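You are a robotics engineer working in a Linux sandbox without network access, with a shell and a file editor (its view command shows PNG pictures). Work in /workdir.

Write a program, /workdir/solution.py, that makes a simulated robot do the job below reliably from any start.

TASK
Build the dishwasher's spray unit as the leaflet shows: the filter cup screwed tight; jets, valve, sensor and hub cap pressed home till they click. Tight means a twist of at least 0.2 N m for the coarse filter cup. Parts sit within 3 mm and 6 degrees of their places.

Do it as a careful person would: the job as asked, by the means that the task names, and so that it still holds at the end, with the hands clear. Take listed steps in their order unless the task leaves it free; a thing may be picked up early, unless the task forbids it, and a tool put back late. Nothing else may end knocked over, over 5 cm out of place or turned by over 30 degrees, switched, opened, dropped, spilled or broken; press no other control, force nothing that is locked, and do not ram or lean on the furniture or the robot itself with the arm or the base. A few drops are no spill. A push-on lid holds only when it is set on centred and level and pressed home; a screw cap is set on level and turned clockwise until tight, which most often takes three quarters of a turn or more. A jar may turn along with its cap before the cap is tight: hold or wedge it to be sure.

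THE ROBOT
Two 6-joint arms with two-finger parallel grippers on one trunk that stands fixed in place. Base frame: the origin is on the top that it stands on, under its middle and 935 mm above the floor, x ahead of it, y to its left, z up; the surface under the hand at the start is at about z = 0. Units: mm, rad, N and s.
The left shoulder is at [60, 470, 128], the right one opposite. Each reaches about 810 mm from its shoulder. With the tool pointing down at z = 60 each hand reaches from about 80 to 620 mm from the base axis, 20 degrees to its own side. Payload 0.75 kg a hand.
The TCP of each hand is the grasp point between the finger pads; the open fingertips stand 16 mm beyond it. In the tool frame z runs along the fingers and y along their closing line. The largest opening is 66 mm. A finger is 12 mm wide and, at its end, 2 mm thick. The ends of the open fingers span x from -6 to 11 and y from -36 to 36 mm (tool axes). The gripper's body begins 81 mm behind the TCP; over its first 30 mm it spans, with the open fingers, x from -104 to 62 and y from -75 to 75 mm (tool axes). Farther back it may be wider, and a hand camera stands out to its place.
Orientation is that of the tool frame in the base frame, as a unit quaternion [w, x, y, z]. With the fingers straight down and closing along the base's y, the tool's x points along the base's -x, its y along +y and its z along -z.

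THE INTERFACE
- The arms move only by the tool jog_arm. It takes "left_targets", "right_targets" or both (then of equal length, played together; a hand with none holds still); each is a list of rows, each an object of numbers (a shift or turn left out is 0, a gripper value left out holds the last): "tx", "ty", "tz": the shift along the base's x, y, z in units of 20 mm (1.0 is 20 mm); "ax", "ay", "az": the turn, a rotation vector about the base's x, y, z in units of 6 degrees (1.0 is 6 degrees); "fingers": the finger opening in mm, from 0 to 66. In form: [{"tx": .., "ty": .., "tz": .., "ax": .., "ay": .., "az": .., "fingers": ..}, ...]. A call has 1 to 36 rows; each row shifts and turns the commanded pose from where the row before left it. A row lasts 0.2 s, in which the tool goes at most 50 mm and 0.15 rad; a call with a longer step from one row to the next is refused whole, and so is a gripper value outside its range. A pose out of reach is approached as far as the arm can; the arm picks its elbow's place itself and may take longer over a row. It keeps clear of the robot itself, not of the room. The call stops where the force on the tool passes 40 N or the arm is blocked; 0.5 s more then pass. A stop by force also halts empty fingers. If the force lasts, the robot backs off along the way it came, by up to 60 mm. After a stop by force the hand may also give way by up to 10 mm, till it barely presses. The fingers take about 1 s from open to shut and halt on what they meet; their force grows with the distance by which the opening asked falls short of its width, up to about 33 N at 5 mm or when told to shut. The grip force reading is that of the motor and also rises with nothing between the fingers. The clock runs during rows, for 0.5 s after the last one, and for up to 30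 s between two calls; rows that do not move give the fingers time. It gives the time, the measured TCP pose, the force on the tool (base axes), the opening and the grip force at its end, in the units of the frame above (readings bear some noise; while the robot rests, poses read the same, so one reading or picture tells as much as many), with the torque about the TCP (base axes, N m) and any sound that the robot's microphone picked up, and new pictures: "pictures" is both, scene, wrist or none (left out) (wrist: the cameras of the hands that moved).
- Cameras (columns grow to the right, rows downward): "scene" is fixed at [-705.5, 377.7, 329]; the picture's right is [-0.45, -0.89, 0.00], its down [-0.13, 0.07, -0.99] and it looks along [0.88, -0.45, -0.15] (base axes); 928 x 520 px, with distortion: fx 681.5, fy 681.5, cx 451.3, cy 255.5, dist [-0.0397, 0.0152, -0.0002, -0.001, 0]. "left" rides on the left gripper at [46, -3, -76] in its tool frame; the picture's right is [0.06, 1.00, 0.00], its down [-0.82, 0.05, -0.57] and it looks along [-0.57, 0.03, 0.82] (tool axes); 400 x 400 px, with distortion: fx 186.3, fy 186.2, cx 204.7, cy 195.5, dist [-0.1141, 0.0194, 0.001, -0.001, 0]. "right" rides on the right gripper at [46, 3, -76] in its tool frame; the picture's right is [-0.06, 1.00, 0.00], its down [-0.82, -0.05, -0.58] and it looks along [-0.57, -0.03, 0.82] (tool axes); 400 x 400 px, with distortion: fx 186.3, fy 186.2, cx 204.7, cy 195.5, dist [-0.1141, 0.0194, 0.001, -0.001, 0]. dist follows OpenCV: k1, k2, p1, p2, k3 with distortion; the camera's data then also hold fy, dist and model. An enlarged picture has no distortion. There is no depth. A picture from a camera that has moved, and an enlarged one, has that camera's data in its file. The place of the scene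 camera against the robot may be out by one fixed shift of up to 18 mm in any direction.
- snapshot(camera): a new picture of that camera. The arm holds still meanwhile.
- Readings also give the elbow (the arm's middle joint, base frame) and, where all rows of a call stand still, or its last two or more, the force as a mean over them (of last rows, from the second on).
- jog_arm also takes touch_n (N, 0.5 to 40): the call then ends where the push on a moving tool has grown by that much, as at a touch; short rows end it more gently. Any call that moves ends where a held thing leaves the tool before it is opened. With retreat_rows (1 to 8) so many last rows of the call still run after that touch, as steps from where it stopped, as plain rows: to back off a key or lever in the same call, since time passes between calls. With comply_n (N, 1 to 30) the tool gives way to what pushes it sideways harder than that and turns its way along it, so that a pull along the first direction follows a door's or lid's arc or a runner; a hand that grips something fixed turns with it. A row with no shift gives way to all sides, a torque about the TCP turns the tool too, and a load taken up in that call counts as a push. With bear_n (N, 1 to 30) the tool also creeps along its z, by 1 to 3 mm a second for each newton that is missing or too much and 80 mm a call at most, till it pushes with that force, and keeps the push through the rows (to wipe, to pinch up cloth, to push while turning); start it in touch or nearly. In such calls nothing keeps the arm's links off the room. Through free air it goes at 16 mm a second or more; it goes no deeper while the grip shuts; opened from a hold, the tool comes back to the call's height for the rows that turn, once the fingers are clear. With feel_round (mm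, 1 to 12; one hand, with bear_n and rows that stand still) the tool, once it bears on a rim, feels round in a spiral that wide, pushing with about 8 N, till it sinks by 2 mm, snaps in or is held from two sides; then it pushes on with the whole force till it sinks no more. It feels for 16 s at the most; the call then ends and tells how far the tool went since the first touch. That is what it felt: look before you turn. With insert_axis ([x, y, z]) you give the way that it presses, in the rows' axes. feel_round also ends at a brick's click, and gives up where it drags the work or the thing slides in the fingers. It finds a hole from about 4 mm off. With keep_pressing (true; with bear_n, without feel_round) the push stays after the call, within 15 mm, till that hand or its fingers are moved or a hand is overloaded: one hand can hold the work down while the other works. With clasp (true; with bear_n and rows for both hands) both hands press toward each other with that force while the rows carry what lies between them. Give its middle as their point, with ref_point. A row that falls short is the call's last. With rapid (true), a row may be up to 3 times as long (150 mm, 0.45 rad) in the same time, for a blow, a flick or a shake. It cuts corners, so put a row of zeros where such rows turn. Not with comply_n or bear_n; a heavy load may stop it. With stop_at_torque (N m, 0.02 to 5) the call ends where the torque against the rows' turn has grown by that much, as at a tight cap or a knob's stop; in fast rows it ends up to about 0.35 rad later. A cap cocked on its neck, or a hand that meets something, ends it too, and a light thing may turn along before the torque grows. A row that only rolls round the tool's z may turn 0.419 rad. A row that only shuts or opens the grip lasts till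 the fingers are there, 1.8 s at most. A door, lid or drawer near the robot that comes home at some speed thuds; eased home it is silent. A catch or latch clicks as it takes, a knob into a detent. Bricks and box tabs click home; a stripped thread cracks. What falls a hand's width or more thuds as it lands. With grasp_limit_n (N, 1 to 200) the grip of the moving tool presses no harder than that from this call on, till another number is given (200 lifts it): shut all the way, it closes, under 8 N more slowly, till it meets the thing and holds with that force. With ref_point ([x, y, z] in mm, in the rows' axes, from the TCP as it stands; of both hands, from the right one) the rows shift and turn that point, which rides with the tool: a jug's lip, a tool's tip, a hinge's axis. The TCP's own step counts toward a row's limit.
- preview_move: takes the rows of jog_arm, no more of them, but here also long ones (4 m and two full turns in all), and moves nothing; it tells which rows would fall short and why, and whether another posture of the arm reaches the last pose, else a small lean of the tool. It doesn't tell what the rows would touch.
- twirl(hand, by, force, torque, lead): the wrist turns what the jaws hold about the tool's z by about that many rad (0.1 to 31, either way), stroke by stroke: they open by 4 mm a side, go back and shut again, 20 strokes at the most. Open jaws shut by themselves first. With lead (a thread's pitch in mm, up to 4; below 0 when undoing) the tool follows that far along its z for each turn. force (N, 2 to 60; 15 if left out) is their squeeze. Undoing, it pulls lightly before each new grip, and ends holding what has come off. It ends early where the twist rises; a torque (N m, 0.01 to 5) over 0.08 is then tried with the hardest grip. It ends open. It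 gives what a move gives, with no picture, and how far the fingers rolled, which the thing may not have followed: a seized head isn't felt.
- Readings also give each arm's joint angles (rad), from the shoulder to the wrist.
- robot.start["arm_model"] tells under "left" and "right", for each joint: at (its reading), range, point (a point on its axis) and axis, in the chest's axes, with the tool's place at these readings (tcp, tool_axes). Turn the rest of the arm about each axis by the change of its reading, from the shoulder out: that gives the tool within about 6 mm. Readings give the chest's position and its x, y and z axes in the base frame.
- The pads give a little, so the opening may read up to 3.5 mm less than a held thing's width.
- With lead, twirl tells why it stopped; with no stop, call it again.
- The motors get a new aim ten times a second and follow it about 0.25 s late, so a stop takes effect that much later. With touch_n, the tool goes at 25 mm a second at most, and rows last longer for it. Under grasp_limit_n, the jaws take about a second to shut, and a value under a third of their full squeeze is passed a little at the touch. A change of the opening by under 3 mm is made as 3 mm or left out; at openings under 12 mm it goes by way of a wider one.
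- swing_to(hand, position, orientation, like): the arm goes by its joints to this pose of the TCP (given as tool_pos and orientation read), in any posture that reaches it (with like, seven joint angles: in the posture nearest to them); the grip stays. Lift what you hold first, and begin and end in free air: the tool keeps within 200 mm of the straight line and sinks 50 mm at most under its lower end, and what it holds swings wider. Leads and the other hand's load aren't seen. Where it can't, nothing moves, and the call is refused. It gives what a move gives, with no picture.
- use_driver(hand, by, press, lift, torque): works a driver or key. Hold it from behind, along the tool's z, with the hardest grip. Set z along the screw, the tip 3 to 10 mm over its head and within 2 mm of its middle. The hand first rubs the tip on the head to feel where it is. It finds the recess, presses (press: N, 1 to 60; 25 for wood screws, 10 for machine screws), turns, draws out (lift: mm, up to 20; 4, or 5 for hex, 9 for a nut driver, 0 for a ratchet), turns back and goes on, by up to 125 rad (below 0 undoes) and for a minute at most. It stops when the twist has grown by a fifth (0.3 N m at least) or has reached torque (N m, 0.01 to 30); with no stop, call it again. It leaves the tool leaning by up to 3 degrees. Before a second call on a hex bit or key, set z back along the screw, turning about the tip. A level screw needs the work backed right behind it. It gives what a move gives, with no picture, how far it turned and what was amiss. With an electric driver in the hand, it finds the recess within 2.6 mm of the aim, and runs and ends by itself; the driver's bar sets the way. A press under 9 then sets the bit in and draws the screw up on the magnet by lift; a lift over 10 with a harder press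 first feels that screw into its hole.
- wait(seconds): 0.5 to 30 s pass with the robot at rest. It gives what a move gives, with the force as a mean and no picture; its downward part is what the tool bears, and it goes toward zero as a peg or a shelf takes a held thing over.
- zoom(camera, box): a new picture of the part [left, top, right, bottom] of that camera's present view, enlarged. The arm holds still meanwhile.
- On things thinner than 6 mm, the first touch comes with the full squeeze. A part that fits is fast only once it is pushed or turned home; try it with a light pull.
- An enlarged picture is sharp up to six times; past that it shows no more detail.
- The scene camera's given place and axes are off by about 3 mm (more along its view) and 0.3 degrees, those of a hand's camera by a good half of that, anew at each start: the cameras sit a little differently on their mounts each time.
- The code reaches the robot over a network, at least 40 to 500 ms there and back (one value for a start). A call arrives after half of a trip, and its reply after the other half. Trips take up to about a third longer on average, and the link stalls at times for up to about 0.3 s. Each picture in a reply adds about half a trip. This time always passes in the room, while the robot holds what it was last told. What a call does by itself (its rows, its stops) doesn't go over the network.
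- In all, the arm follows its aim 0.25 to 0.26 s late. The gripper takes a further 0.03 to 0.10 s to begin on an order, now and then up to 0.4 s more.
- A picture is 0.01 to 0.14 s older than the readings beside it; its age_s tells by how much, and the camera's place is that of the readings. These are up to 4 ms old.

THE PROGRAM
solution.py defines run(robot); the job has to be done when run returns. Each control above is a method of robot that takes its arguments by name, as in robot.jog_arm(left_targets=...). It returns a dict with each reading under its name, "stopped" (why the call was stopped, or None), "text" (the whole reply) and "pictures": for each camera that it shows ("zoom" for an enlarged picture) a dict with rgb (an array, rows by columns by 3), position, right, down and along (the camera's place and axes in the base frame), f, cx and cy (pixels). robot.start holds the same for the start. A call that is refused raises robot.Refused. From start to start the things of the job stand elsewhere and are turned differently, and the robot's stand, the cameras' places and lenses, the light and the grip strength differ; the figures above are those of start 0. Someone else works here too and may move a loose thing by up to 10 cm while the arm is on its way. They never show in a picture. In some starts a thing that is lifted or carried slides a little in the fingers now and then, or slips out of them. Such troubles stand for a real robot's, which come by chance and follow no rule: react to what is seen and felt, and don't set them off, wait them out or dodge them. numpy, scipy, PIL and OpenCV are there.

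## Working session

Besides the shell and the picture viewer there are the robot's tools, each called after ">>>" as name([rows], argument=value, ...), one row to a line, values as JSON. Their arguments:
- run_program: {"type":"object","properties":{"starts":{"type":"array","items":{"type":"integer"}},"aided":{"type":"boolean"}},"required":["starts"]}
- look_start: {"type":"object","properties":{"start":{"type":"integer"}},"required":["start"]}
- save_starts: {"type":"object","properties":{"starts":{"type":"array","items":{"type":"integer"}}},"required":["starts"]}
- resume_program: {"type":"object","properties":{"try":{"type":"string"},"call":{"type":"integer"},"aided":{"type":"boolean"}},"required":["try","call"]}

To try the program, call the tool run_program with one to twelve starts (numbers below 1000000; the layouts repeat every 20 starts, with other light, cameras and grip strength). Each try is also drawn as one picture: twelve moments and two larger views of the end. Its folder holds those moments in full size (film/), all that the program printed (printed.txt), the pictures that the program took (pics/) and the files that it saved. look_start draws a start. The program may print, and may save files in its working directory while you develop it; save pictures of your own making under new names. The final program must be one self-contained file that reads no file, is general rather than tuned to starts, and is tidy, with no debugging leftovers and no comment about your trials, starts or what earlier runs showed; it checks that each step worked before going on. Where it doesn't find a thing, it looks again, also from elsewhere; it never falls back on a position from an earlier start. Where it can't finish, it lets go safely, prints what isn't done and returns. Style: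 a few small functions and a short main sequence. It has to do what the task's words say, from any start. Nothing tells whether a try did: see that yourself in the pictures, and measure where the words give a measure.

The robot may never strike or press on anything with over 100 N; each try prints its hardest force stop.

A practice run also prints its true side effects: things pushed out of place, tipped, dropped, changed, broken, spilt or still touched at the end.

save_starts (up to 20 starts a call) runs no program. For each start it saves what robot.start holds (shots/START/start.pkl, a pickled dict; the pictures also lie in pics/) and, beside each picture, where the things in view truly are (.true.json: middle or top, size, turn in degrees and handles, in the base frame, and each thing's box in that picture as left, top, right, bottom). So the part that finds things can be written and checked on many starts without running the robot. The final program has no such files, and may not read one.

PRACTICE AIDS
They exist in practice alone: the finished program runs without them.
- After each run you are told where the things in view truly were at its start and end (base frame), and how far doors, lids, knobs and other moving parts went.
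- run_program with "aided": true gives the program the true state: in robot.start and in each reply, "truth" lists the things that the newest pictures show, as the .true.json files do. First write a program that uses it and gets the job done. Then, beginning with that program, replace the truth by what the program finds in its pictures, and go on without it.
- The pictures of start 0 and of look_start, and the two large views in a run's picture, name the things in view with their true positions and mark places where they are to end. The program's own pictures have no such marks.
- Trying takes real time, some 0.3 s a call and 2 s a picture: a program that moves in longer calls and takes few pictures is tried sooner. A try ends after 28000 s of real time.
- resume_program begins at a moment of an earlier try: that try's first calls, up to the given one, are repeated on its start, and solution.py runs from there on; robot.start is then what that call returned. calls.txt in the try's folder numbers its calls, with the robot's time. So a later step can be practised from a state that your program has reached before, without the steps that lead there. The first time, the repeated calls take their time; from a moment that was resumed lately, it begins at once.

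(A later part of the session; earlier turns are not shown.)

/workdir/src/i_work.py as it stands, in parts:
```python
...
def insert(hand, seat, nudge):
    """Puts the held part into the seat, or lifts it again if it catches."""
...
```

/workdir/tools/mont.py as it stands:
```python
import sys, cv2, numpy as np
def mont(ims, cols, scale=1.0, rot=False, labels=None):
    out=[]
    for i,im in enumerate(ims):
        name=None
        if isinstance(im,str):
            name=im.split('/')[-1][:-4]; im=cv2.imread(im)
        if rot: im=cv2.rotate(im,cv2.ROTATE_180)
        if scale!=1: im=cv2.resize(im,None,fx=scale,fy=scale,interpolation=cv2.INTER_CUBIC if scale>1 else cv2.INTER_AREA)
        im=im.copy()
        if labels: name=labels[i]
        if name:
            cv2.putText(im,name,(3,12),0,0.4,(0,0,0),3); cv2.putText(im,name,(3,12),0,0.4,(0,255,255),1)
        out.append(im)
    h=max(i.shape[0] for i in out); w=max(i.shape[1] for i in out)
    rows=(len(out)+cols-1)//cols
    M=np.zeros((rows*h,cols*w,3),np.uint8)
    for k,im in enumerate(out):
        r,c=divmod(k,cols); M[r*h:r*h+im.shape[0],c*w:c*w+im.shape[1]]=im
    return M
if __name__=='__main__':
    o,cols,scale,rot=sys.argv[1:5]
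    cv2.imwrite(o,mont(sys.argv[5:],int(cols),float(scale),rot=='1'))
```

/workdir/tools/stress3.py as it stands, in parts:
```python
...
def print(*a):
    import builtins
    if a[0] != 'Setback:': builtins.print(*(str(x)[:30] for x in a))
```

```bash
cd /workdir && cat src/h_plan.py src/c_vision.py; cat tools/cp.py tools/show.py rg
```

```text
# ---------------------------------------------------------------- choosing how to take things

RISE = 30     # how far above its work a hand stops to look


@dataclass(eq=False)
class Seat:
    shape: Shape
    guide: Shape        # what the part goes into or onto
    at: tuple           # where its foot comes to rest, in the guide's frame
    mouth: float        # how far above that it first meets the guide
    fit: str = 'loose'  # or 'click', 'tight' or 'screw'
    ledges: tuple = ()  # further heights at which it may catch

    def frame(self, guide_pose):
        """The part's upright pose in this seat."""
        return pose(put(guide_pose, self.at), bearing(guide_pose[:, 0]) * Z)


# In the leaflet's order.
SEATS = [Seat(SENSOR, SUMP, (*SENSOR_PORT, 45.2), 6.8, 'click'), Seat(VALVE, SUMP, (*VALVE_PORT, 45.2), 6.8, 'click'),
         Seat(TUBE, SUMP, (WELL, 0, 11.7), 32.3), Seat(STRAINER, SUMP, (0, 0, 44.5), 90.5, ledges=(37.5, 14.2)),
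         Seat(CUP, TUBE, (0, 0, 4.7), 42.3, 'screw'),
         Seat(SEAL, SUMP, (0, 0, 82), 53, 'tight'), Seat(BEARING, SUMP, (0, 0, 90.3), 44.7), Seat(ARM, SUMP, (0, 0, 100.5), 34.5),
         Seat(THRUST, SUMP, (0, 0, 118.5), 16.5), Seat(CAP, SUMP, (0, 0, 126.5), 8.5, 'click'),
         *(Seat(WASH_JET, ARM, (x, 0, 13), 5.3, 'click') for x in INNER_SOCKETS),
         *(Seat(DRIVE_JET, ARM, (x, 0, 13), 5.3, 'click') for x in END_SOCKETS)]


def next_seats(bench):
    """The free seats for the kind of part that comes next."""
    free = [seat for seat in SEATS if all(thing.seat is not seat for thing in bench.things)]
    return [seat for seat in free if seat.shape is free[0].shape]


def seated(bench, seat, **state):
    """The seat's part as it is to sit."""
    return Thing(seat.shape, seat.frame(bench.fitted(seat.guide).pose), seat=seat, **state)


@dataclass(eq=False)
class Hold:
    hand: Hand
    grasp: np.ndarray     # the tool's pose in the part's frame
    skew: float = 0       # how far the fingers turn the part as they shut

    def tools(self, thing):
        """The tool poses in which the hold fits the thing where it is."""
        return thing.pose @ spins(thing.shape.spins) @ self.grasp @ pose(PINCH, self.skew * Z) @ pose(-PINCH)


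def grasp_at(point, slant, bite, heading=0.0):
    return pose(point) @ attitude(heading, -slant * DEG) @ pose(bite * Z - PINCH)


def grasps(shape):
    """The firm ways to hold a part: from its top, and ever more from its side."""
    firm = [grasp_at(shape.grip, slant, shape.bite - 2.5 * abs(np.sin(2 * slant * DEG)), heading)
            for slant in ((0, 20, 33, 39, 45, 52, 65, 90, 110, -90) if shape.lies else (0, 18, 33))
            for heading in turns(1 + (shape.spins == 1))]
    return firm + [shape.flip @ grasp_at(shape.grip, 45, 2.8)] * bool(shape.disc)


def cramped_holds(hand, shape):
    """More ways to get a peg out of a tight place: with the very fingertips, from end to end, across it or askew."""
    middle = shape.height / 2 * Z
    ways = [(pose(middle, np.pi / 2 * X) @ pose(2.5 * Z - PINCH), 0)]
    ways += [(grasp_at(middle, side * slant, 2.5), skew) for slant in range(50, 131, 10) for side in (1, -1)
             for skew in (0, 11, -11, 22, -22) if not skew or slant in (70, 90, 110)]
    return [Hold(hand, pose(turn=roll * DEG * Z) @ grasp, skew * DEG) for grasp, skew in ways for roll in (0, 7.5, -7.5)]


def touches(point, leans=(0, 18, 33, 45)):
    """Tool poses in which the fingertips, upright or leaning, touch this point from above."""
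    return np.vstack([pose(point) @ spins(16) @ attitude(0, -lean * DEG) @ pose(5 * (lean > 0) * X - PINCH)
                      for lean in leans])


def prop_spot(arm, seat):
    """Where the spray arm is to be held down while a jet is pressed into this seat: at its other end."""
    end = END_SOCKETS[seat.at[0] < 0]
    return end, 0, 32.5 if any(jet.seat.at[0] == end for jet in arm.bears) else 13.5


def prop_pose(hand, seat):
    arm = hand.bench.fitted(ARM)
    return Space(hand).easiest(touches(put(arm.pose, prop_spot(arm, seat)) + 10 * Z), 0, RISE)


def space_at(hand, seat, part):
    """The room for a hand that works at this seat, and what the other hand's help costs: more where the arms cross."""
    if not seat or seat.guide is not ARM:
        return Space(hand, without=[part]), 0
    arm, (prop, cost) = hand.bench.fitted(ARM), prop_pose(hand.other, seat)
    crossing = hand.side * (put(arm.pose, seat.at) - put(arm.pose, prop_spot(arm, seat)))[1]
    return Space(hand, prop, [part]), cost + max(crossing - 40, 0) / 10


def resting_places(bench, part):
    """The part as it could be set down on the free places of the counter."""
    shape, places = part.shape, grid(steps(110, 470, 45), steps(-360, 360, 45), [0])
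    columns = places[:, None] + steps(0, 120, 20)[:, None] * Z
    is_free = Space(bench.hands[0], without=[part]).distance(columns).min(1) > shape.width / 2 + 30
    attitudes = [(0, 0)] + [(heading, shape.lies) for heading in turns(12) if shape.lies]
    return [Thing(shape, shape.resting(place, *angles)) for place in places[is_free] for angles in attitudes
            if shape.spins > 2]


def stays_in_reach(bench, part, place):
    """Whether the part, if left in this place, can still be taken with ease once the spray arm is on."""
    top_works = Thing(TOP_WORKS, bench.sump.pose)
    for hand in bench.hands:
        space = Space(hand, without=[part], extras=[top_works])
        if any(space.easiest(Hold(hand, grasp).tools(place), part.shape.gape(grasp), RISE)[1] < 2.5 for grasp in grasps(part.shape)):
            return True
    return False


def plan(bench, part, starts, goals):
    """The cheapest chain of holds and resting places that takes the part from one of the starts to one of the goals."""
    holds = [Hold(hand, grasp) for hand in bench.hands for grasp in grasps(part.shape)]
    makeshifts = [hold for hand in bench.hands for hold in cramped_holds(hand, part.shape) if part.shape.disc]
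    places, spaces = goals + resting_places(bench, part), cache(lambda hand, seat: space_at(hand, seat, part))
    tickets, reached = count(), set()
    queue = [(0, next(tickets), None, [start]) for start in starts]
    while queue:
        cost, _, unchecked, chain_so_far = heappop(queue)
        last = chain_so_far[-1]
        if last in reached or cost == np.inf:
            continue
        if unchecked:
            hold, place, estimate = unchecked
            space, help_cost = spaces(hold.hand, place.seat)
            rise = RISE + (place.seat.mouth if place.seat else 0)
            cost += help_cost + space.easiest(hold.tools(place), part.shape.gape(hold.grasp), rise)[1] - estimate
            heappush(queue, (cost, next(tickets), None, chain_so_far))
        elif last in goals:
            log('plan', part.shape.name, float(cost), tell(chain_so_far))
            return chain_so_far
        else:
            reached.add(last)
            for following in set(places if isinstance(last, Hold) else holds + makeshifts * (last in starts)) - reached:
                hold, place = (last, following) if isinstance(last, Hold) else (following, last)
                estimate = strain(hold.hand.side, hold.tools(place)).min()
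                detour = 7 * (place not in goals) if following is place else 12 * (hold not in holds) + 12 * abs(hold.skew)
                heappush(queue, (cost + estimate + detour, next(tickets), (hold, place, estimate), chain_so_far + [following]))
    raise NoRoom('no way to take the %s to its place' % part.shape.name)


# ---------------------------------------------------------------- measuring in a picture

class View:
    """A picture with the camera's pose, and the pixels that the fingers leave free."""

    def __init__(self, picture, camera, blinds=()):
        self.rgb = cv2.GaussianBlur(picture['rgb'].astype(np.float32), (0, 0), 0.7)
        self.camera, self.eye = camera, camera[:3, 3]
        self.f, self.centre = picture['f'], np.array([picture['cx'], picture['cy']])
        self.lens = picture.get('dist', (0, 0, 0, 0))[:4]
        self.free = np.zeros(self.rgb.shape[:2], np.uint8)
        self.free[3:-3, 3:-3] = 1
        self.free = self.free_of(blinds)

    def free_of(self, bodies):
        """The free pixels that none of these bodies, given by their corners, covers."""
        free = self.free.copy()
        for corners in bodies:
            corners = corners[(corners - self.eye) @ self.camera[:3, 2] > 5]
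            if len(corners):
                cv2.fillConvexPoly(free, cv2.convexHull(self.pixels(corners).round().astype(np.int32)), 0)
        return free

    def pixels(self, points):
        x, y, z = np.moveaxis((points - self.eye) @ self.camera[:3, :3], -1, 0)
        x, y = x / np.maximum(z, 1), y / np.maximum(z, 1)
        (k1, k2, p1, p2), r2 = self.lens, np.minimum(x * x + y * y, 4)
        stretch = 1 + r2 * (k1 + k2 * r2) + 2 * (p2 * x + p1 * y)
        return self.f * np.stack([x * stretch + p2 * r2, y * stretch + p1 * r2], -1) + self.centre

    def sample(self, pixels, image=None):
        image = self.rgb if image is None else image
        values = cv2.remap(image, np.float32(pixels).reshape(len(pixels), -1, 2), None, cv2.INTER_LINEAR)
        return values.reshape(pixels.shape[:-1] + image.shape[2:])

    def shows(self, points):
        return self.sample(self.pixels(points), self.free) > 0

    def scale(self, point):
        """Pixels to the millimetre at that point."""
        return self.f / max((point - self.eye) @ self.camera[:3, 2], 20)


def unhidden(view, points, things):
    """Which of the points the camera sees past the fingers and the things."""
    rays = unit(view.eye - points)
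    at_feet = [((thing.at - points) @ thing.axis + 0.45) / np.maximum(rays @ thing.axis, 0.01) for thing in things]
    ways = np.c_[np.tile(np.geomspace(1.2, 130, 40), (len(points), 1)), np.clip(at_feet, 1.2, 200).T]
    ways = np.minimum(ways, norm(view.eye - points, axis=1, keepdims=True))
    return view.shows(points) & (clearance(points[:, None] + rays[:, None] * ways[..., None], things).min(1) > -0.25)


def edges(view, thing, others=()):
    """Points on the thing's visible edges (in its frame), their outward picture normals and their tints."""
    shape, found = thing.shape, []
    loops = [(solid.corners(), solid.tint, True) for solid in shape.solids if solid.tint is not None]
    if (view.eye - thing.at) @ thing.axis > shape.height:
        loops += [(points, tint, False) for points, tint in shape.rims]
    for points, tint, is_outline in loops:
        pixels = view.pixels(put(thing.pose, points))
        order = cv2.convexHull(np.float32(pixels), returnPoints=False)[:, 0]
        order = np.r_[order, order[0]]
        way = np.r_[0, np.cumsum(norm(np.diff(pixels[order], axis=0), axis=1))]
        stops = np.linspace(0, way[-1], int(np.clip(way[-1] / 4, 16, 80)), endpoint=False)
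        here, ahead, behind = (np.transpose([np.interp((stops + d) % way[-1], way, c) for c in points[order].T])
                               for d in (0, 1, -1))
        tangent = unit(view.pixels(put(thing.pose, ahead)) - view.pixels(put(thing.pose, behind)))
        found.append(np.c_[here, tangent[:, 1], -tangent[:, 0], np.tile(tint, (len(here), 1))])
    found = np.vstack(found)
    found = found[unhidden(view, put(thing.pose, found[:, :3]), [thing, *others])]
    return found[:, :3], found[:, 3:5], found[:, 5:]


def contrast(view, pixels, normals, tints, width=0.8):
    """How strongly the picture changes across the edges: toward their tint, or in any way if they have none."""
    step = view.sample(pixels - width * normals[:, None]) - view.sample(pixels + width * normals[:, None])
    plain = np.sqrt((step ** 2).mean(-1))
    strength = np.where(tints.any(1)[:, None], np.maximum((step * tints[:, None]).sum(-1), 0), plain)
    return strength * view.sample(pixels, view.free)


def best_shift(view, pixels, normals, tints, reach):
    """The shift in the picture, within reach, that lays the edges on the most contrast."""
    stride = max(1.0, reach / 12)
    shifts = grid(*[np.arange(-np.ceil(reach / stride), np.ceil(reach / stride) + 1) * stride] * 2)
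    strength = contrast(view, pixels[:, None] + shifts, normals, tints, stride)
    return shifts[np.argmax((strength / (strength + 25)).mean(0) * (1 - 0.15 * (shifts ** 2).sum(1) / reach ** 2))]


def nearest_edges(view, pixels, normals, tints, reach):
    """For each point: how far along its normal the likeliest picture edge lies, and how much that counts."""
    offsets = np.arange(-2 * reach - 1, 2 * reach + 1.01, 0.5)
    strength = contrast(view, pixels[:, None] + normals[:, None] * offsets[:, None], normals, tints)
    before, middle, after = strength[:, :-2], strength[:, 1:-1], strength[:, 2:]
    peaks = middle * (middle >= before) * (middle > after) * (before * after > 0)
    pick = np.arange(len(pixels)), np.argmax(peaks * np.exp(-0.5 * (offsets[1:-1] / reach) ** 2), 1)
    fine = 0.25 * (before - after)[pick] / np.minimum((before - 2 * middle + after)[pick], -1e-6)
    return offsets[1:-1][pick[1]] + np.clip(fine, -0.5, 0.5), peaks[pick] ** 2 / (peaks[pick] ** 2 + 36)


@dataclass
class Fit:
    score: float = 0.0                # the share of the visible edges that the picture bears out
    pose: np.ndarray = None
    count: int = 0                    # how many edge points were visible
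    certainty: np.ndarray = None      # information matrix of a step from the pose

    def __lt__(self, other):
        return self.score < other.score

    @property
    def is_sure(self):
        return self.score > 0.7 and self.count > 72


def fit(view, thing, doubt, search=0.0, others=()):
    """Fits the thing's edges to the picture. doubt: the spread of its pose (6, or 6 x n); search: mm to look around."""
    doubt = np.diag(doubt) if np.ndim(doubt) == 1 else doubt
    start, state, shift = thing.pose, np.zeros(doubt.shape[1]), np.zeros(2)
    scale = view.scale(thing.middle)
    for reach in np.geomspace(np.clip(1.5 * scale, 2.5, 8), np.clip(0.3 * scale, 0.9, 2), 6):
        points, normals, tints = edges(view, thing, others)
        if len(points) < 10:
            return Fit(0.0, start)
        points = put(thing.pose, points)
        pixels = view.pixels(points)
        if search:
            shift = best_shift(view, pixels, normals, tints, search * scale)
        offsets, weights = nearest_edges(view, pixels + shift, normals, tints, reach)
        slopes = np.transpose([((view.pixels(points + 0.1 * axis) - pixels) * normals).sum(1) / 0.1 for axis in (X, Y, Z)])
        slopes = np.c_[slopes, np.cross(points - thing.at, slopes)]
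        levers, wanted, misses = slopes @ doubt, offsets + normals @ shift, offsets
        for _ in range(4):
            trust = weights / (1 + (misses / reach) ** 2) ** 2 / reach ** 2
            step = np.linalg.solve(levers.T * trust @ levers + np.eye(len(state)), levers.T * trust @ wanted - state)
            misses = wanted - levers @ step
        state, shift, search = state + step, np.zeros(2), 0
        thing = Thing(thing.shape, moved(start, doubt @ state))
    return Fit(np.mean(weights * (abs(misses) < reach)), thing.pose, len(points), slopes.T * trust @ slopes)
"""load(run, n) -> Bench restored from a checkpoint, offline"""
import sys,time; sys.path.insert(0,'/workdir/tools')
import show
from show import *
L=[]; show.log=lambda *a: L.append(a)
src=open('/workdir/src/z_dev.py').read()
exec('import pickle as _pickle\n'+src[src.index('def g6'):src.index('class _Spy')]+src[src.index('def tell'):src.index('def crop')]+src[src.index('def _pack'):src.index('def checkpoint')]+src[src.index('def restore'):src.index('_init = ')],show.__dict__)
from show import *
class R:
    class Refused(Exception): pass
    def __init__(s,start): s.start=start
def load(run,n=None):
    d=rundir(run); b=Bench(R(pickle.load(open(d+'/start.pkl','rb')))); f=sorted(glob.glob(d+'/s0*.pkl')+glob.glob(d+'/s1*.pkl'))
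    f=[x for x in f if n is None or int(x[-8:-4])<=n][-1]; show.restore(b,f); b.d=d; return b
def at_call(b,n):
    for c in calls(b.d)[:n]: b.readings.update({k:v for k,v in c[2].items() if k.startswith(('left','right'))})
def plot(b,tools=(),out='/workdir/tmp/a.png',k=1.0):
    W=int(1300*k);H=int(800*k); im=np.full((H,W,3),255,np.uint8); px=lambda p:np.c_[(600-p[:,1])*k,(750-p[:,0])*k].round().astype(np.int32)
    for p,u in zip(b.clutter,px(b.clutter)): cv2.circle(im,tuple(u.tolist()),2,(int(255-p[2]*.9),150,int(p[2]*.9)),-1)
    for t in b.things:
        for so in t.shape.solids: cv2.polylines(im,[cv2.convexHull(px(put(t.pose,so.corners())))],True,(0,130,0))
    for h,T in tools:
        for u in px(put(T,hand_points(20)[0])): cv2.circle(im,tuple(u.tolist()),1,(0,0,255) if h.side>0 else (255,0,0),-1)
        for seg in link_points(h.side,joints_for(h.side,T)): cv2.polylines(im,[px(seg)],False,(0,0,0),2)
    cv2.imwrite(out,im)
def views_of(b,lo,hi):
    out=[]
    for n in range(lo,hi+1):
        w=calls(b.d)[n-1][2].get('view')
        if w: out.append(next(h for h in b.hands if h.name==w['hand']).view(*getview(b.d,n).source))
    return out
"""show.py RUN n n ... : montage of logged views with their fits -> tmp/a.png"""
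import sys,glob,pickle
sys.path.insert(0,'/workdir/tools'); from mont import mont
for f in sorted(glob.glob('/workdir/src/[a-w]_*.py')): exec(compile(open(f).read(),f,'exec'))
np.set_printoptions(precision=2,suppress=True,linewidth=200)
SH={s.name:s for s in list(globals().values()) if isinstance(s,Shape)}
def rundir(r): return sorted(glob.glob('/workdir/runs/%s'%r) or glob.glob('/workdir/runs/*_start%s'%r))[-1]
_C={}
def calls(d):
    if d not in _C: _C[d]=pickle.load(open(d+'/calls.pkl','rb'))
    return _C[d]
def getview(d,n):
    w=calls(d)[n-1][2]['view']; p=dict(w['pic']); p['rgb']=cv2.imread(d+'/v%04d.png'%n)[...,::-1]
    v=View(p,w['camera'],[put(w['tool'],b) for b in finger_blinds(w['op'])]); v.tool=w['tool']; v.w=w; v.raw=p['rgb']; v.source=(p,w['q'],w['op']); return v
def draw(view,things,k=1,others=()):
    im=cv2.resize(np.ascontiguousarray(view.source[0]["rgb"][...,::-1]),None,fx=k,fy=k,interpolation=cv2.INTER_CUBIC)
    for t in things:
        P,N,_=edges(view,t,others)
        for u in (view.pixels(put(t.pose,P))+.5)*k-.5: cv2.circle(im,tuple((u*16).round().astype(int).tolist()),8,(255,0,255),-1,cv2.LINE_AA,4)
    return im
if __name__=='__main__':
    ims=[];lab=[];k=1
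    for a in sys.argv[1:]:
        if a.startswith('k='): k=float(a[2:]); continue
        if a.endswith(':'): d=rundir(a[:-1]); continue
        lo,hi=(a.split('-')*2)[:2]
        for n in range(int(lo),min(int(hi),len(calls(d)))+1):
            if 'view' not in calls(d)[n-1][2]: continue
            v=getview(d,n); best={}
            for f in v.w['fits']:
                key=(f[0],tuple((f[4][:3,3]/40).round()))
                if key not in best or f[5]>=best[key][5]-.02 or f is v.w['fits'][-1]: best[key]=f
            ims.append(draw(v,[Thing(SH[f[0]],f[4]) for f in best.values() if f[5]>.3 or len(best)<4],k,[Thing(SH[a],b) for f in v.w['fits'][-1:] for a,b in f[7]])); lab.append('%s:%d '%(d.split('start')[-1],n)+' '.join('%.2f'%f[5] for f in list(best.values())[:5]))
    cv2.imwrite('/workdir/tmp/a.png',mont(ims,min(len(ims),int(4.01/k)),labels=lab))
#!/bin/bash
# rg RUN lo hi [drop pattern] : log lines of these calls
awk -v a=$2 -v b=$3 '$1+0>=a && $1+0<=b' /workdir/runs/$1/log.txt | grep -vE "\.cand|${4:-XXXX}" | tr -s ' ' | sed -E 's/^ ?([0-9]+) [0-9.]+ /\1 /; s/\[ /[/g; s/-0\. /0 /g; s/\. / /g' | cut -c1-${5:-110}
```

```bash
cd /workdir && cat src/d_hand.py | sed -n 1,215p; ls runs/041_start103 | head -30; ls runs/041_start103 | wc -l; du -sh runs/041_start103; df -h /workdir | tail -1; ls runs/036_start64 | wc -l;  ls runs/031_start48 | wc -l
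```

```text
# ---------------------------------------------------------------- one hand

# How far the readings may be out: joint zeros, sag per N m, the camera's mount, the arm's stand.
ERROR_SPREAD = np.r_[[2 * DEG] * 6, np.multiply((0, 0.1, 0.2, 1, 1, 0), DEG), 2, 2, 2, [0.3 * DEG] * 3,
                     2, 2, 2, 0.3 * DEG, 0.3 * DEG, 0]
STIFFNESS = np.array([95, 240, 210, 50, 55, 25])                   # N m per rad
STICTION = np.array([0.0048, 0.003, 0.0098, 0.0028, 0.0028, 0.0075])  # rad that a joint stays short of its aim
LEAD = np.array([-STICTION, STICTION])
GRIND = np.array([0, 0.0014, 0, 0, 0, 0])                          # more of that per N m of the arm's weight
DROOP = np.array([0, 0.003, 0.003, 0.02, 0.009, 0])                # rad per N m of the arm's weight
ROW_KEYS, ROW_UNITS = ('tx', 'ty', 'tz', 'ax', 'ay', 'az'), np.repeat((20, 6 * DEG), 3)
ROW_GRAIN = np.repeat((0.1, 0.01 * DEG), 3)                        # what the robot rounds a row to
PINCH = np.array([2.0, 0, 16])                                     # the point between the fingertips (tool frame)
FINGER = ((16, (-3, 7), (0, 2.5)), (-32, (-21, 19), (5, 24)), (-48, (-27, 27), (7, 28)), (-74, (-19, 19), (8, 28)))


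def reading_pose(at, *axes):
    return pose(at, Rotation.from_matrix(np.transpose(axes)).as_rotvec())


def finger_blinds(opening):
    """Corners (tool frame) of what the hand hides from its camera, with a small margin."""
    finger = np.vstack([grid(np.add(xs, (-1, 1.5)), np.add(ys, (opening / 2 - 1.2, opening / 2 + 1.5)), [z + 1])
                        for z, xs, ys in FINGER])
    return [finger, finger * (1, -1, 1), grid((-19, 0), np.linspace(-75, 75, 9), (-72, -90))]


class Hand:
    """Moves one arm in true poses, making up for the errors of its readings and for its soft, sticky joints."""

    def __init__(self, robot, bench, name):
        self.robot, self.bench, self.readings, self.name, self.side = robot, bench, bench.readings, name, SIDES[name]
        tool = reading_pose(robot.start[name + '_tool_pos'], *robot.start['arm_model'][name]['tool_axes'])
        self.picture = robot.start['pictures'][name]
        self.mount = inv(tool) @ reading_pose(*(self.picture[key] for key in ('position', 'right', 'down', 'along')))
        self.errors = np.zeros(len(ERROR_SPREAD))
        self.lead = LEAD
        self.forget_aim()
        self.home = pose((290, -400 * self.side, 230)) @ attitude(0)
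        self.held = self.grasp = self.picked_at = None
        self.mishaps = []      # the poses at which a step went wrong

    def forget_aim(self):
        self.aim, self.aim_is_known = self.joints, False
        self.command = chain(self.side, self.aim)[0]

    def call(self, control, **arguments):
        reply = getattr(self.robot, control)(**arguments)
        self.readings.update(reply)
        self.bench.heard += ''.join(line for line in reply['text'].splitlines() if 'heard' in line)
        if self.held:
            self.held.pose = self.tool @ inv(self.grasp)
        if reply['stopped']:
            for hand in self.bench.hands:
                if hand is self or hand.name + '_targets' in arguments:
                    hand.forget_aim()
            raise Trouble(reply['stopped'])
        return reply

    @property
    def joints(self):
        """The joint readings, sharpened by the finer reading of the tool's place."""
        q = np.delete(self.readings[self.name + '_joint angles'], 2)
        tool, places, axes = chain(self.side, q)
        levers = np.cross(axes, tool[:3, 3] - places).T
        return q + np.linalg.lstsq(levers, self.readings[self.name + '_tool_pos'] - tool[:3, 3], rcond=0.05)[0]

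    @property
    def other(self):
        return next(hand for hand in self.bench.hands if hand is not self)

    @property
    def opening(self):
        return self.readings[self.name + '_opening']

    @property
    def tool(self):
        return self.true_pose(self.joints, self.errors)

    def above(self, tool):
        return self.tool[2, 3] - tool[2, 3]

    def true_pose(self, q, errors, torques=None):
        torques = weight_torques(self.side, q) if torques is None else torques
        return pose(errors[18:21], errors[21:]) @ chain(self.side, q + errors[:6] + errors[6:12] * torques)[0]

    def lens(self, errors):
        return pose(errors[12:15], errors[15:18]) @ self.mount

    def joints_at(self, tool):
        """The joint readings at which the tool truly has this pose."""
        q = joints_for(self.side, inv(pose(self.errors[18:21], self.errors[21:])) @ tool)
        readings = q - self.errors[:6] - self.errors[6:12] * weight_torques(self.side, q)
        if q[2] <= LOWEST[2] or np.any((readings <= LOWEST) | (readings >= HIGHEST)):
            raise Trouble('the %s hand does not reach that far' % self.name)
        return readings

    def aim_for(self, q, way):
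        """What the motors must aim at for the joints to come to rest at q, coming that way."""
        share, weight = np.clip(0.5 + way / 0.003, 0, 1), weight_torques(self.side, q)
        return q - DROOP * weight + (2 * share - 1) * GRIND * abs(weight) + (1 - share) * self.lead[0] + share * self.lead[1]

    def renew_aim(self):
        """Makes sure of what the motors aim at. The robot refuses that while the arm stands very close to the other one."""
        aim = self.aim_for(self.joints, 0)
        command = chain(self.side, aim)[0]
        with suppress(self.robot.Refused):
            self.call('swing_to', hand=self.name, position=command[:3, 3].tolist(), like=np.insert(aim, 2, 0).tolist(),
                      orientation=np.roll(Rotation.from_matrix(command[:3, :3]).as_quat(), 1).tolist())
            self.aim, self.command, self.aim_is_known = aim, command, True

    def rows(self, aims):
        """The rows that take the motors through these aims: one for each, or more where they lie far apart."""
        rows = []
        for aim in aims:
            number, excess = 1, 1.0
            while excess >= 1:
                number = int(np.ceil(number * excess))
                frames = [chain(self.side, q)[0] for q in np.linspace(self.aim, aim, number + 1)]
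                excess = max((norm(gap(a, b).reshape(2, 3), axis=1) / (45, 0.14)).max() for a, b in zip(frames, frames[1:]))
            for frame in frames[1:]:
                step = (gap(self.command, frame) / ROW_GRAIN).round() * ROW_GRAIN
                rows.append(dict(zip(ROW_KEYS, (step / ROW_UNITS).tolist())))
                self.command = moved(self.command, step)
            self.aim = aim
        return rows

    def jog(self, aims, fingers=None, **options):
        rows = self.rows(aims)
        if fingers is not None:
            rows[0]['fingers'] = float(fingers)
        for i in range(0, len(rows), 36):
            self.call('jog_arm', **{self.name + '_targets': rows[i:i + 36]}, **options)

    def load(self, q, force):
        """How much farther the motors must aim for the fingertips to push with this force."""
        tool, places, axes = chain(self.side, q)
        return np.cross(axes, put(tool, 20 * Z) - places) @ force / 1000 / STIFFNESS

    def follow(self, path, fingers=None):
        """Goes through these joint angles and comes to rest at the last."""
        aims, rest = [], self.joints
        for q in path:
            aims.append(self.aim_for(q, q - rest))
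            rest = np.clip(rest, q - 0.0015, q + 0.0015)
        self.jog(aims + [aims[-1], self.aim_for(q, 0)], fingers)

    def glide(self, target, stride=20, fingers=None):
        """Goes straight to the pose, at first about stride mm a row and then ever more slowly."""
        start = self.tool
        step = gap(start, target)
        number = int(2 * max(norm(step[:3]) / stride, norm(step[3:]) / 0.13)) + 2
        self.follow([self.joints_at(moved(start, (1 - left ** 2) * step)) for left in np.arange(number)[::-1] / number], fingers)

    def settle(self, target, within=0.5, tries=5, **options):
        """Glides through free air till the pose is met, learning how far the joints stay behind."""
        for _ in range(tries):
            before = self.joints
            self.glide(target, **options)
            q = self.joints_at(target)
            went = np.array([q - before < -0.002, q - before > 0.002])
            self.lead = np.clip(self.lead + 0.15 * went * np.clip(q - self.joints, -0.005, 0.005), LEAD - 0.004, LEAD + 0.004)
            if norm(gap(self.tool, target)[:3] * (1, 1, 0.4)) < within:
                break

    def grip(self, opening, **options):
        self.jog([self.aim], opening, **options)
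        return self.opening

    def look(self, points=None):
        """A picture, enlarged on these points if there are any."""
        if points is None:
            picture = self.call('snapshot', camera=self.name)['pictures'][self.name]
        else:
            pixels = View(self.picture, self.tool @ self.lens(self.errors)).pixels(points)
            half = np.clip(np.ptp(pixels, axis=0).max() / 2 + 12, 34, 199)
            middle = np.clip((pixels.min(0) + pixels.max(0)) / 2, half, 400 - half)
            box = np.r_[middle - half, middle + half].round().astype(int).tolist()
            picture = self.call('zoom', camera=self.name, box=box)['pictures']['zoom']
        return self.view(picture, self.joints, self.opening)

    def view(self, picture, q, opening):
        tool = self.true_pose(q, self.errors)
        view = View(picture, tool @ self.lens(self.errors), [put(tool, blind) for blind in finger_blinds(opening)])
        view.hand, view.tool, view.source = self, tool, (picture, q, opening)
        return view


def calibrate(hands, sightings, sump):
    """Finds the errors of the arms' readings and the sump's place from sightings (view, fit) of the sump."""
    notes = []
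    for view, found in sightings:
        spread = inv(found.certainty + 1e-6 * np.eye(6)) + np.diag([0.3] * 3 + [0.001] * 3) ** 2
        q = view.source[1]
        notes.append((view.hand, q, weight_torques(view.hand.side, q), inv(view.camera) @ found.pose,
                      np.linalg.cholesky(inv(spread)).T))

    def unpack(x):
        return moved(sump, np.r_[x[:2], 0, 0, 0, x[2] * DEG]), dict(zip(hands, x[3:].reshape(len(hands), -1) * ERROR_SPREAD))

    def misses(x):
        place, errors = unpack(x)
        return np.concatenate([weigh @ gap(place, hand.true_pose(q, errors[hand], torques) @ hand.lens(errors[hand]) @ seen)
                               for hand, q, torques, seen, weigh in notes] + [x[3:]])

    x = np.zeros(3 + len(hands) * len(ERROR_SPREAD))
    for loss in 'linear', 'soft_l1':
        x = least_squares(misses, x, x_scale=10, loss=loss, f_scale=2, max_nfev=60).x
    place, errors = unpack(x)
    log('calibrated', float((misses(x) ** 2).sum()))
    for hand in hands:
        hand.errors = errors[hand]
    return place
calls.pkl
calls.txt
d0075.png
d0094.png
d0113.png
d0131.png
d0148.png
d0156.png
d0158.png
d0201.png
d0206.png
d0208.png
d0225.png
d0233.png
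d0235.png
d0647.png
d0652.png
d0663.png
d0683.png
d0686.png
d0693.png
d0703.png
d0726.png
d0732.png
d0741.png
d0761.png
d0766.png
d0776.png
d0798.png
d0803.png
472
206M	runs/041_start103
/dev/vda        252G  7.9G   74G  10% /
266
271
```

```bash
cd /workdir && ls runs/041_start103 | grep -v '^[vd][0-9]' | paste -sd' '; ls runs/041_start103/film; python3 - <<'E'
import sys; sys.path.insert(0,'tools')
from mont import mont
import cv2,glob
ims=[];lab=[]
for r in (103,107,108,110,100):
    f=sorted(glob.glob('runs/041_start%d/map*.png'%r)+glob.glob('runs/041_start%d/m0*.png'%r))
    print(r,f[-2:])
E
sed -n 1,62p src/z_dev.py | cut -c1-220
```

```text
calls.pkl calls.txt film film.png log.txt map0072.png map0199.png map0489.png map0560.png map0865.png map0971.png map1012.png map1053.png map1094.png map1135.png map1176.png map1217.png pics printed.txt s0072.pkl s0199.pkl s0223.pkl s0252.pkl s0282.pkl s0315.pkl s0335.pkl s0377.pkl s0404.pkl s0444.pkl s0489.pkl s0509.pkl s0560.pkl s0578.pkl s0599.pkl s0627.pkl s0680.pkl s0721.pkl s0758.pkl s0795.pkl s0865.pkl s0935.pkl s0971.pkl s1012.pkl s1053.pkl s1094.pkl s1135.pkl s1176.pkl s1217.pkl solution.py start.pkl
00_0s.png
01_45s.png
02_107s.png
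03_236s.png
04_373s.png
05_571s.png
06_876s.png
07_1081s.png
08_1347s.png
09_1661s.png
10_2050s.png
11_2508s.png
103 ['runs/041_start103/map1176.png', 'runs/041_start103/map1217.png']
107 ['runs/041_start107/map0326.png', 'runs/041_start107/map0367.png']
108 ['runs/041_start108/map0427.png', 'runs/041_start108/map0468.png']
110 ['runs/041_start110/map0433.png', 'runs/041_start110/map0474.png']
100 ['runs/041_start100/map0673.png', 'runs/041_start100/map0714.png']


# ================================================================ DEV ONLY
import os as _os, pickle as _pickle, time as _time, traceback as _tb
np.set_printoptions(precision=1, suppress=True, linewidth=200)
class _Dev:
    file = None; n = 0; clock = 0; calls = []
def log(*a):
    if _Dev.file is None: _Dev.file = open('log.txt', 'w')
    _Dev.file.write('%4d %6.1f ' % (_Dev.n, _Dev.clock) + ' '.join('%.2f' % x if isinstance(x, float) else str(x) for x in a) + '\n'); _Dev.file.flush()
def g6(a, b): return gap(a, b) * np.repeat((1, 1 / DEG), 3)
class _Spy:
    def __init__(s, robot): s.robot, s.start, s.Refused, s.last = robot, robot.start, robot.Refused, dict(robot.start)
    def __getattr__(s, name):
        def f(**kw):
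            try: r = getattr(s.robot, name)(**kw)
            except s.Refused as e:
                log('REFUSED', name, e); raise
            _Dev.n += 1; s.last.update(r); _Dev.clock = s.last['clock']
            odd = [l for l in r['text'].split('\n') if not l.startswith(('left', 'right', 'clock', 'chest', 'head', 'taken', 'stops so far')) and 'times; it has' not in l]
            if odd or r['stopped']: log('   *', name, r['stopped'] or '', ' | '.join(odd)[:400])
            _Dev.calls.append((name, kw, {k: v for k, v in r.items() if k not in ('pictures', 'text')}))
            return r
        return f
_look = Hand.look
def _look2(self, *a, **k):
    v = _look(self, *a, **k); v.n = _Dev.n; p, q, op = v.source
    _Dev.calls[-1][2]['view'] = dict(pic={k: x for k, x in p.items() if k != 'rgb'}, camera=v.camera, tool=v.tool, q=q, op=op, hand=self.name, fits=[])
    cv2.imwrite('v%04d.png' % v.n, p['rgb'][..., ::-1]); return v
Hand.look = _look2
_glide = Hand.glide
def _glide2(self, target, *a, **k):
    b = self.joints; lead = self.lead.copy(); r = _glide(self, target, *a, **k)
    _Dev.calls[-1][2]['glide'] = dict(hand=self.name, before=b, want=self.joints_at(target), got=self.joints, lead=lead, miss=g6(target, self.tool), caller=_tb.extract_stack()[-2].name); return r
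Hand.glide = _glide2
_fit = fit
def fit(view, thing, doubt, search=0.0, others=()):
    F = _fit(view, thing, doubt, search, others)
    if hasattr(view, 'n'): _Dev.calls[view.n - 1][2]['view']['fits'].append((thing.shape.name, thing.pose, doubt, search, F.pose, F.score, F.count, [(o.shape.name, o.pose) for o in others]))
    return F
def tell(chain):
    return ' > '.join('%s%d' % (n.hand.name[0].upper() + 'e' * int(abs(n.grasp[2, 1]) > .5), round(np.arccos(-np.clip(n.grasp[2, 2], -1, 1)) / DEG)) if isinstance(n, Hold) else
                      'seat%d' % n.seat.at[0] if n.seat else '(%d,%d,%s)' % (*n.middle[:2], '%d' % (bearing(n.axis) / DEG) if n.is_lying else 'up') for n in chain)
def crop(view, top):
    s = int(26 * view.scale(top)); cv2.imwrite('d%04d.png' % _Dev.n, cv2.resize(cv2.getRectSubPix(np.ascontiguousarray(view.source[0]['rgb'][..., ::-1]), (s, s), tuple(map(float, view.pixels(top)))), (96, 96), interpolat
def after(hand, part):
    b = hand.bench; guide = b.fitted(part.seat.guide); v = hand.look(np.vstack([part.points + o for o in circle(0, 0, 0, 8)[::9]]))
    G = fit(v, guide, (1.5, 1.5, 1, .002, .002, .002), 3, [t for t in b.things if t is not guide]); P = part.seat.frame(G.pose); P = max(P @ spins(part.shape.spins), key=lambda f: f[:3, 0] @ part.pose[:3, 0])
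    F = max(fit(v, Thing(part.shape, moved(P, np.r_[0, 0, 0, x, y, 0])), (.4, .4, .6, .1, .1, .001) if part.shape.disc else (1, 1, 2, .03, .03, .05), 0, [t for t in b.things if t is not part]) for x, y in ((0, 0), (.1, 0
    return '%.2f %d %s guide %.2f %d %s' % (F.score, F.count, g6(P, F.pose), G.score, G.count, g6(guide.pose, G.pose)[:3])
def draw_map(b, V):
    im = cv2.cvtColor(np.clip(top_view(V, [], 10, LIGHT), 0, 255).astype(np.uint8), cv2.COLOR_GRAY2BGR); px = lambda p: ((p[:, :2] - COUNTER[0, 0, :2]) / CELL).round().astype(np.int32)
    u = px(b.clutter); im[u[:, 0], u[:, 1]] = np.c_[255 - b.clutter[:, 2] * .9, 0 * u[:, 0], b.clutter[:, 2] * .9]
    for p in b.things:
        for so in p.shape.solids: cv2.polylines(im, [cv2.convexHull(px(put(p.pose, so.corners()))[:, ::-1].copy())], True, (0, 255, 0))
    cv2.imwrite('map%04d.png' % _Dev.n, im[::-1, ::-1]); return [s.name for s in dict.fromkeys(KIT) if b.lacks(s)]
def _pack(t): return (t.shape.name, t.pose, t.floor, [_pack(x) for x in t.bears], t.seat and SEATS.index(t.seat) + 1, t.is_home, t.hinge, t.sureness)
def _unpack(d): return Thing(next(s for s in KIT + [SUMP] if s.name == d[0]), d[1], d[2], [_unpack(x) for x in d[3]], SEATS[d[4] - 1] if d[4] else None, d[5], False, *(d[6:] if len(d) > 7 else (None, 0.5 * any(d[6]))))
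def checkpoint(b):
    if not _os.path.exists('start.pkl'): _pickle.dump(b.hands[0].robot.start, open('start.pkl', 'wb'))
    _pickle.dump((_pack(b.sump), [_pack(t) for t in b.loose], np.float16(b.clutter), [(h.errors, h.lead, h.aim, h.aim_is_known, h.command) for h in b.hands], {k: v for k, v in b.readings.items() if k != 'pictures'}), ope
    return 'cpu %.0f' % _time.process_time()
```

View /workdir/runs/041_start103/film.png

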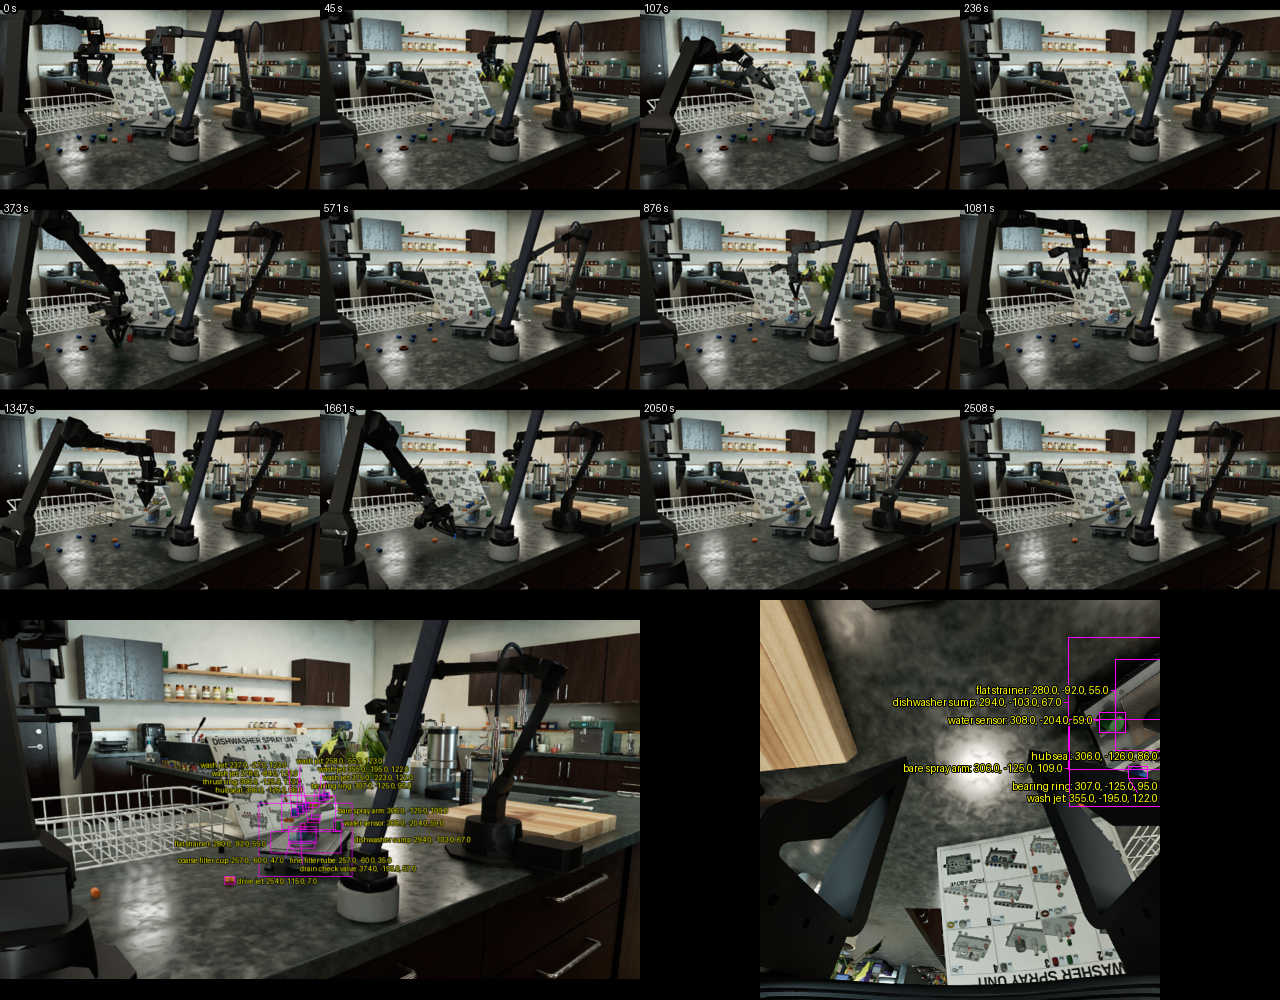

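```bash
cd /workdir && grep -E "^ *(865|971) .*cand" runs/041_start103/log.txt | tr -s ' ' | cut -c1-100; python3 tools/show.py k=1 041_start103: 935-971 && python3 -c "
import cv2; im=cv2.imread('/workdir/tmp/a.png'); print(im.shape)"
```

```text
(1600, 1600, 3)
```

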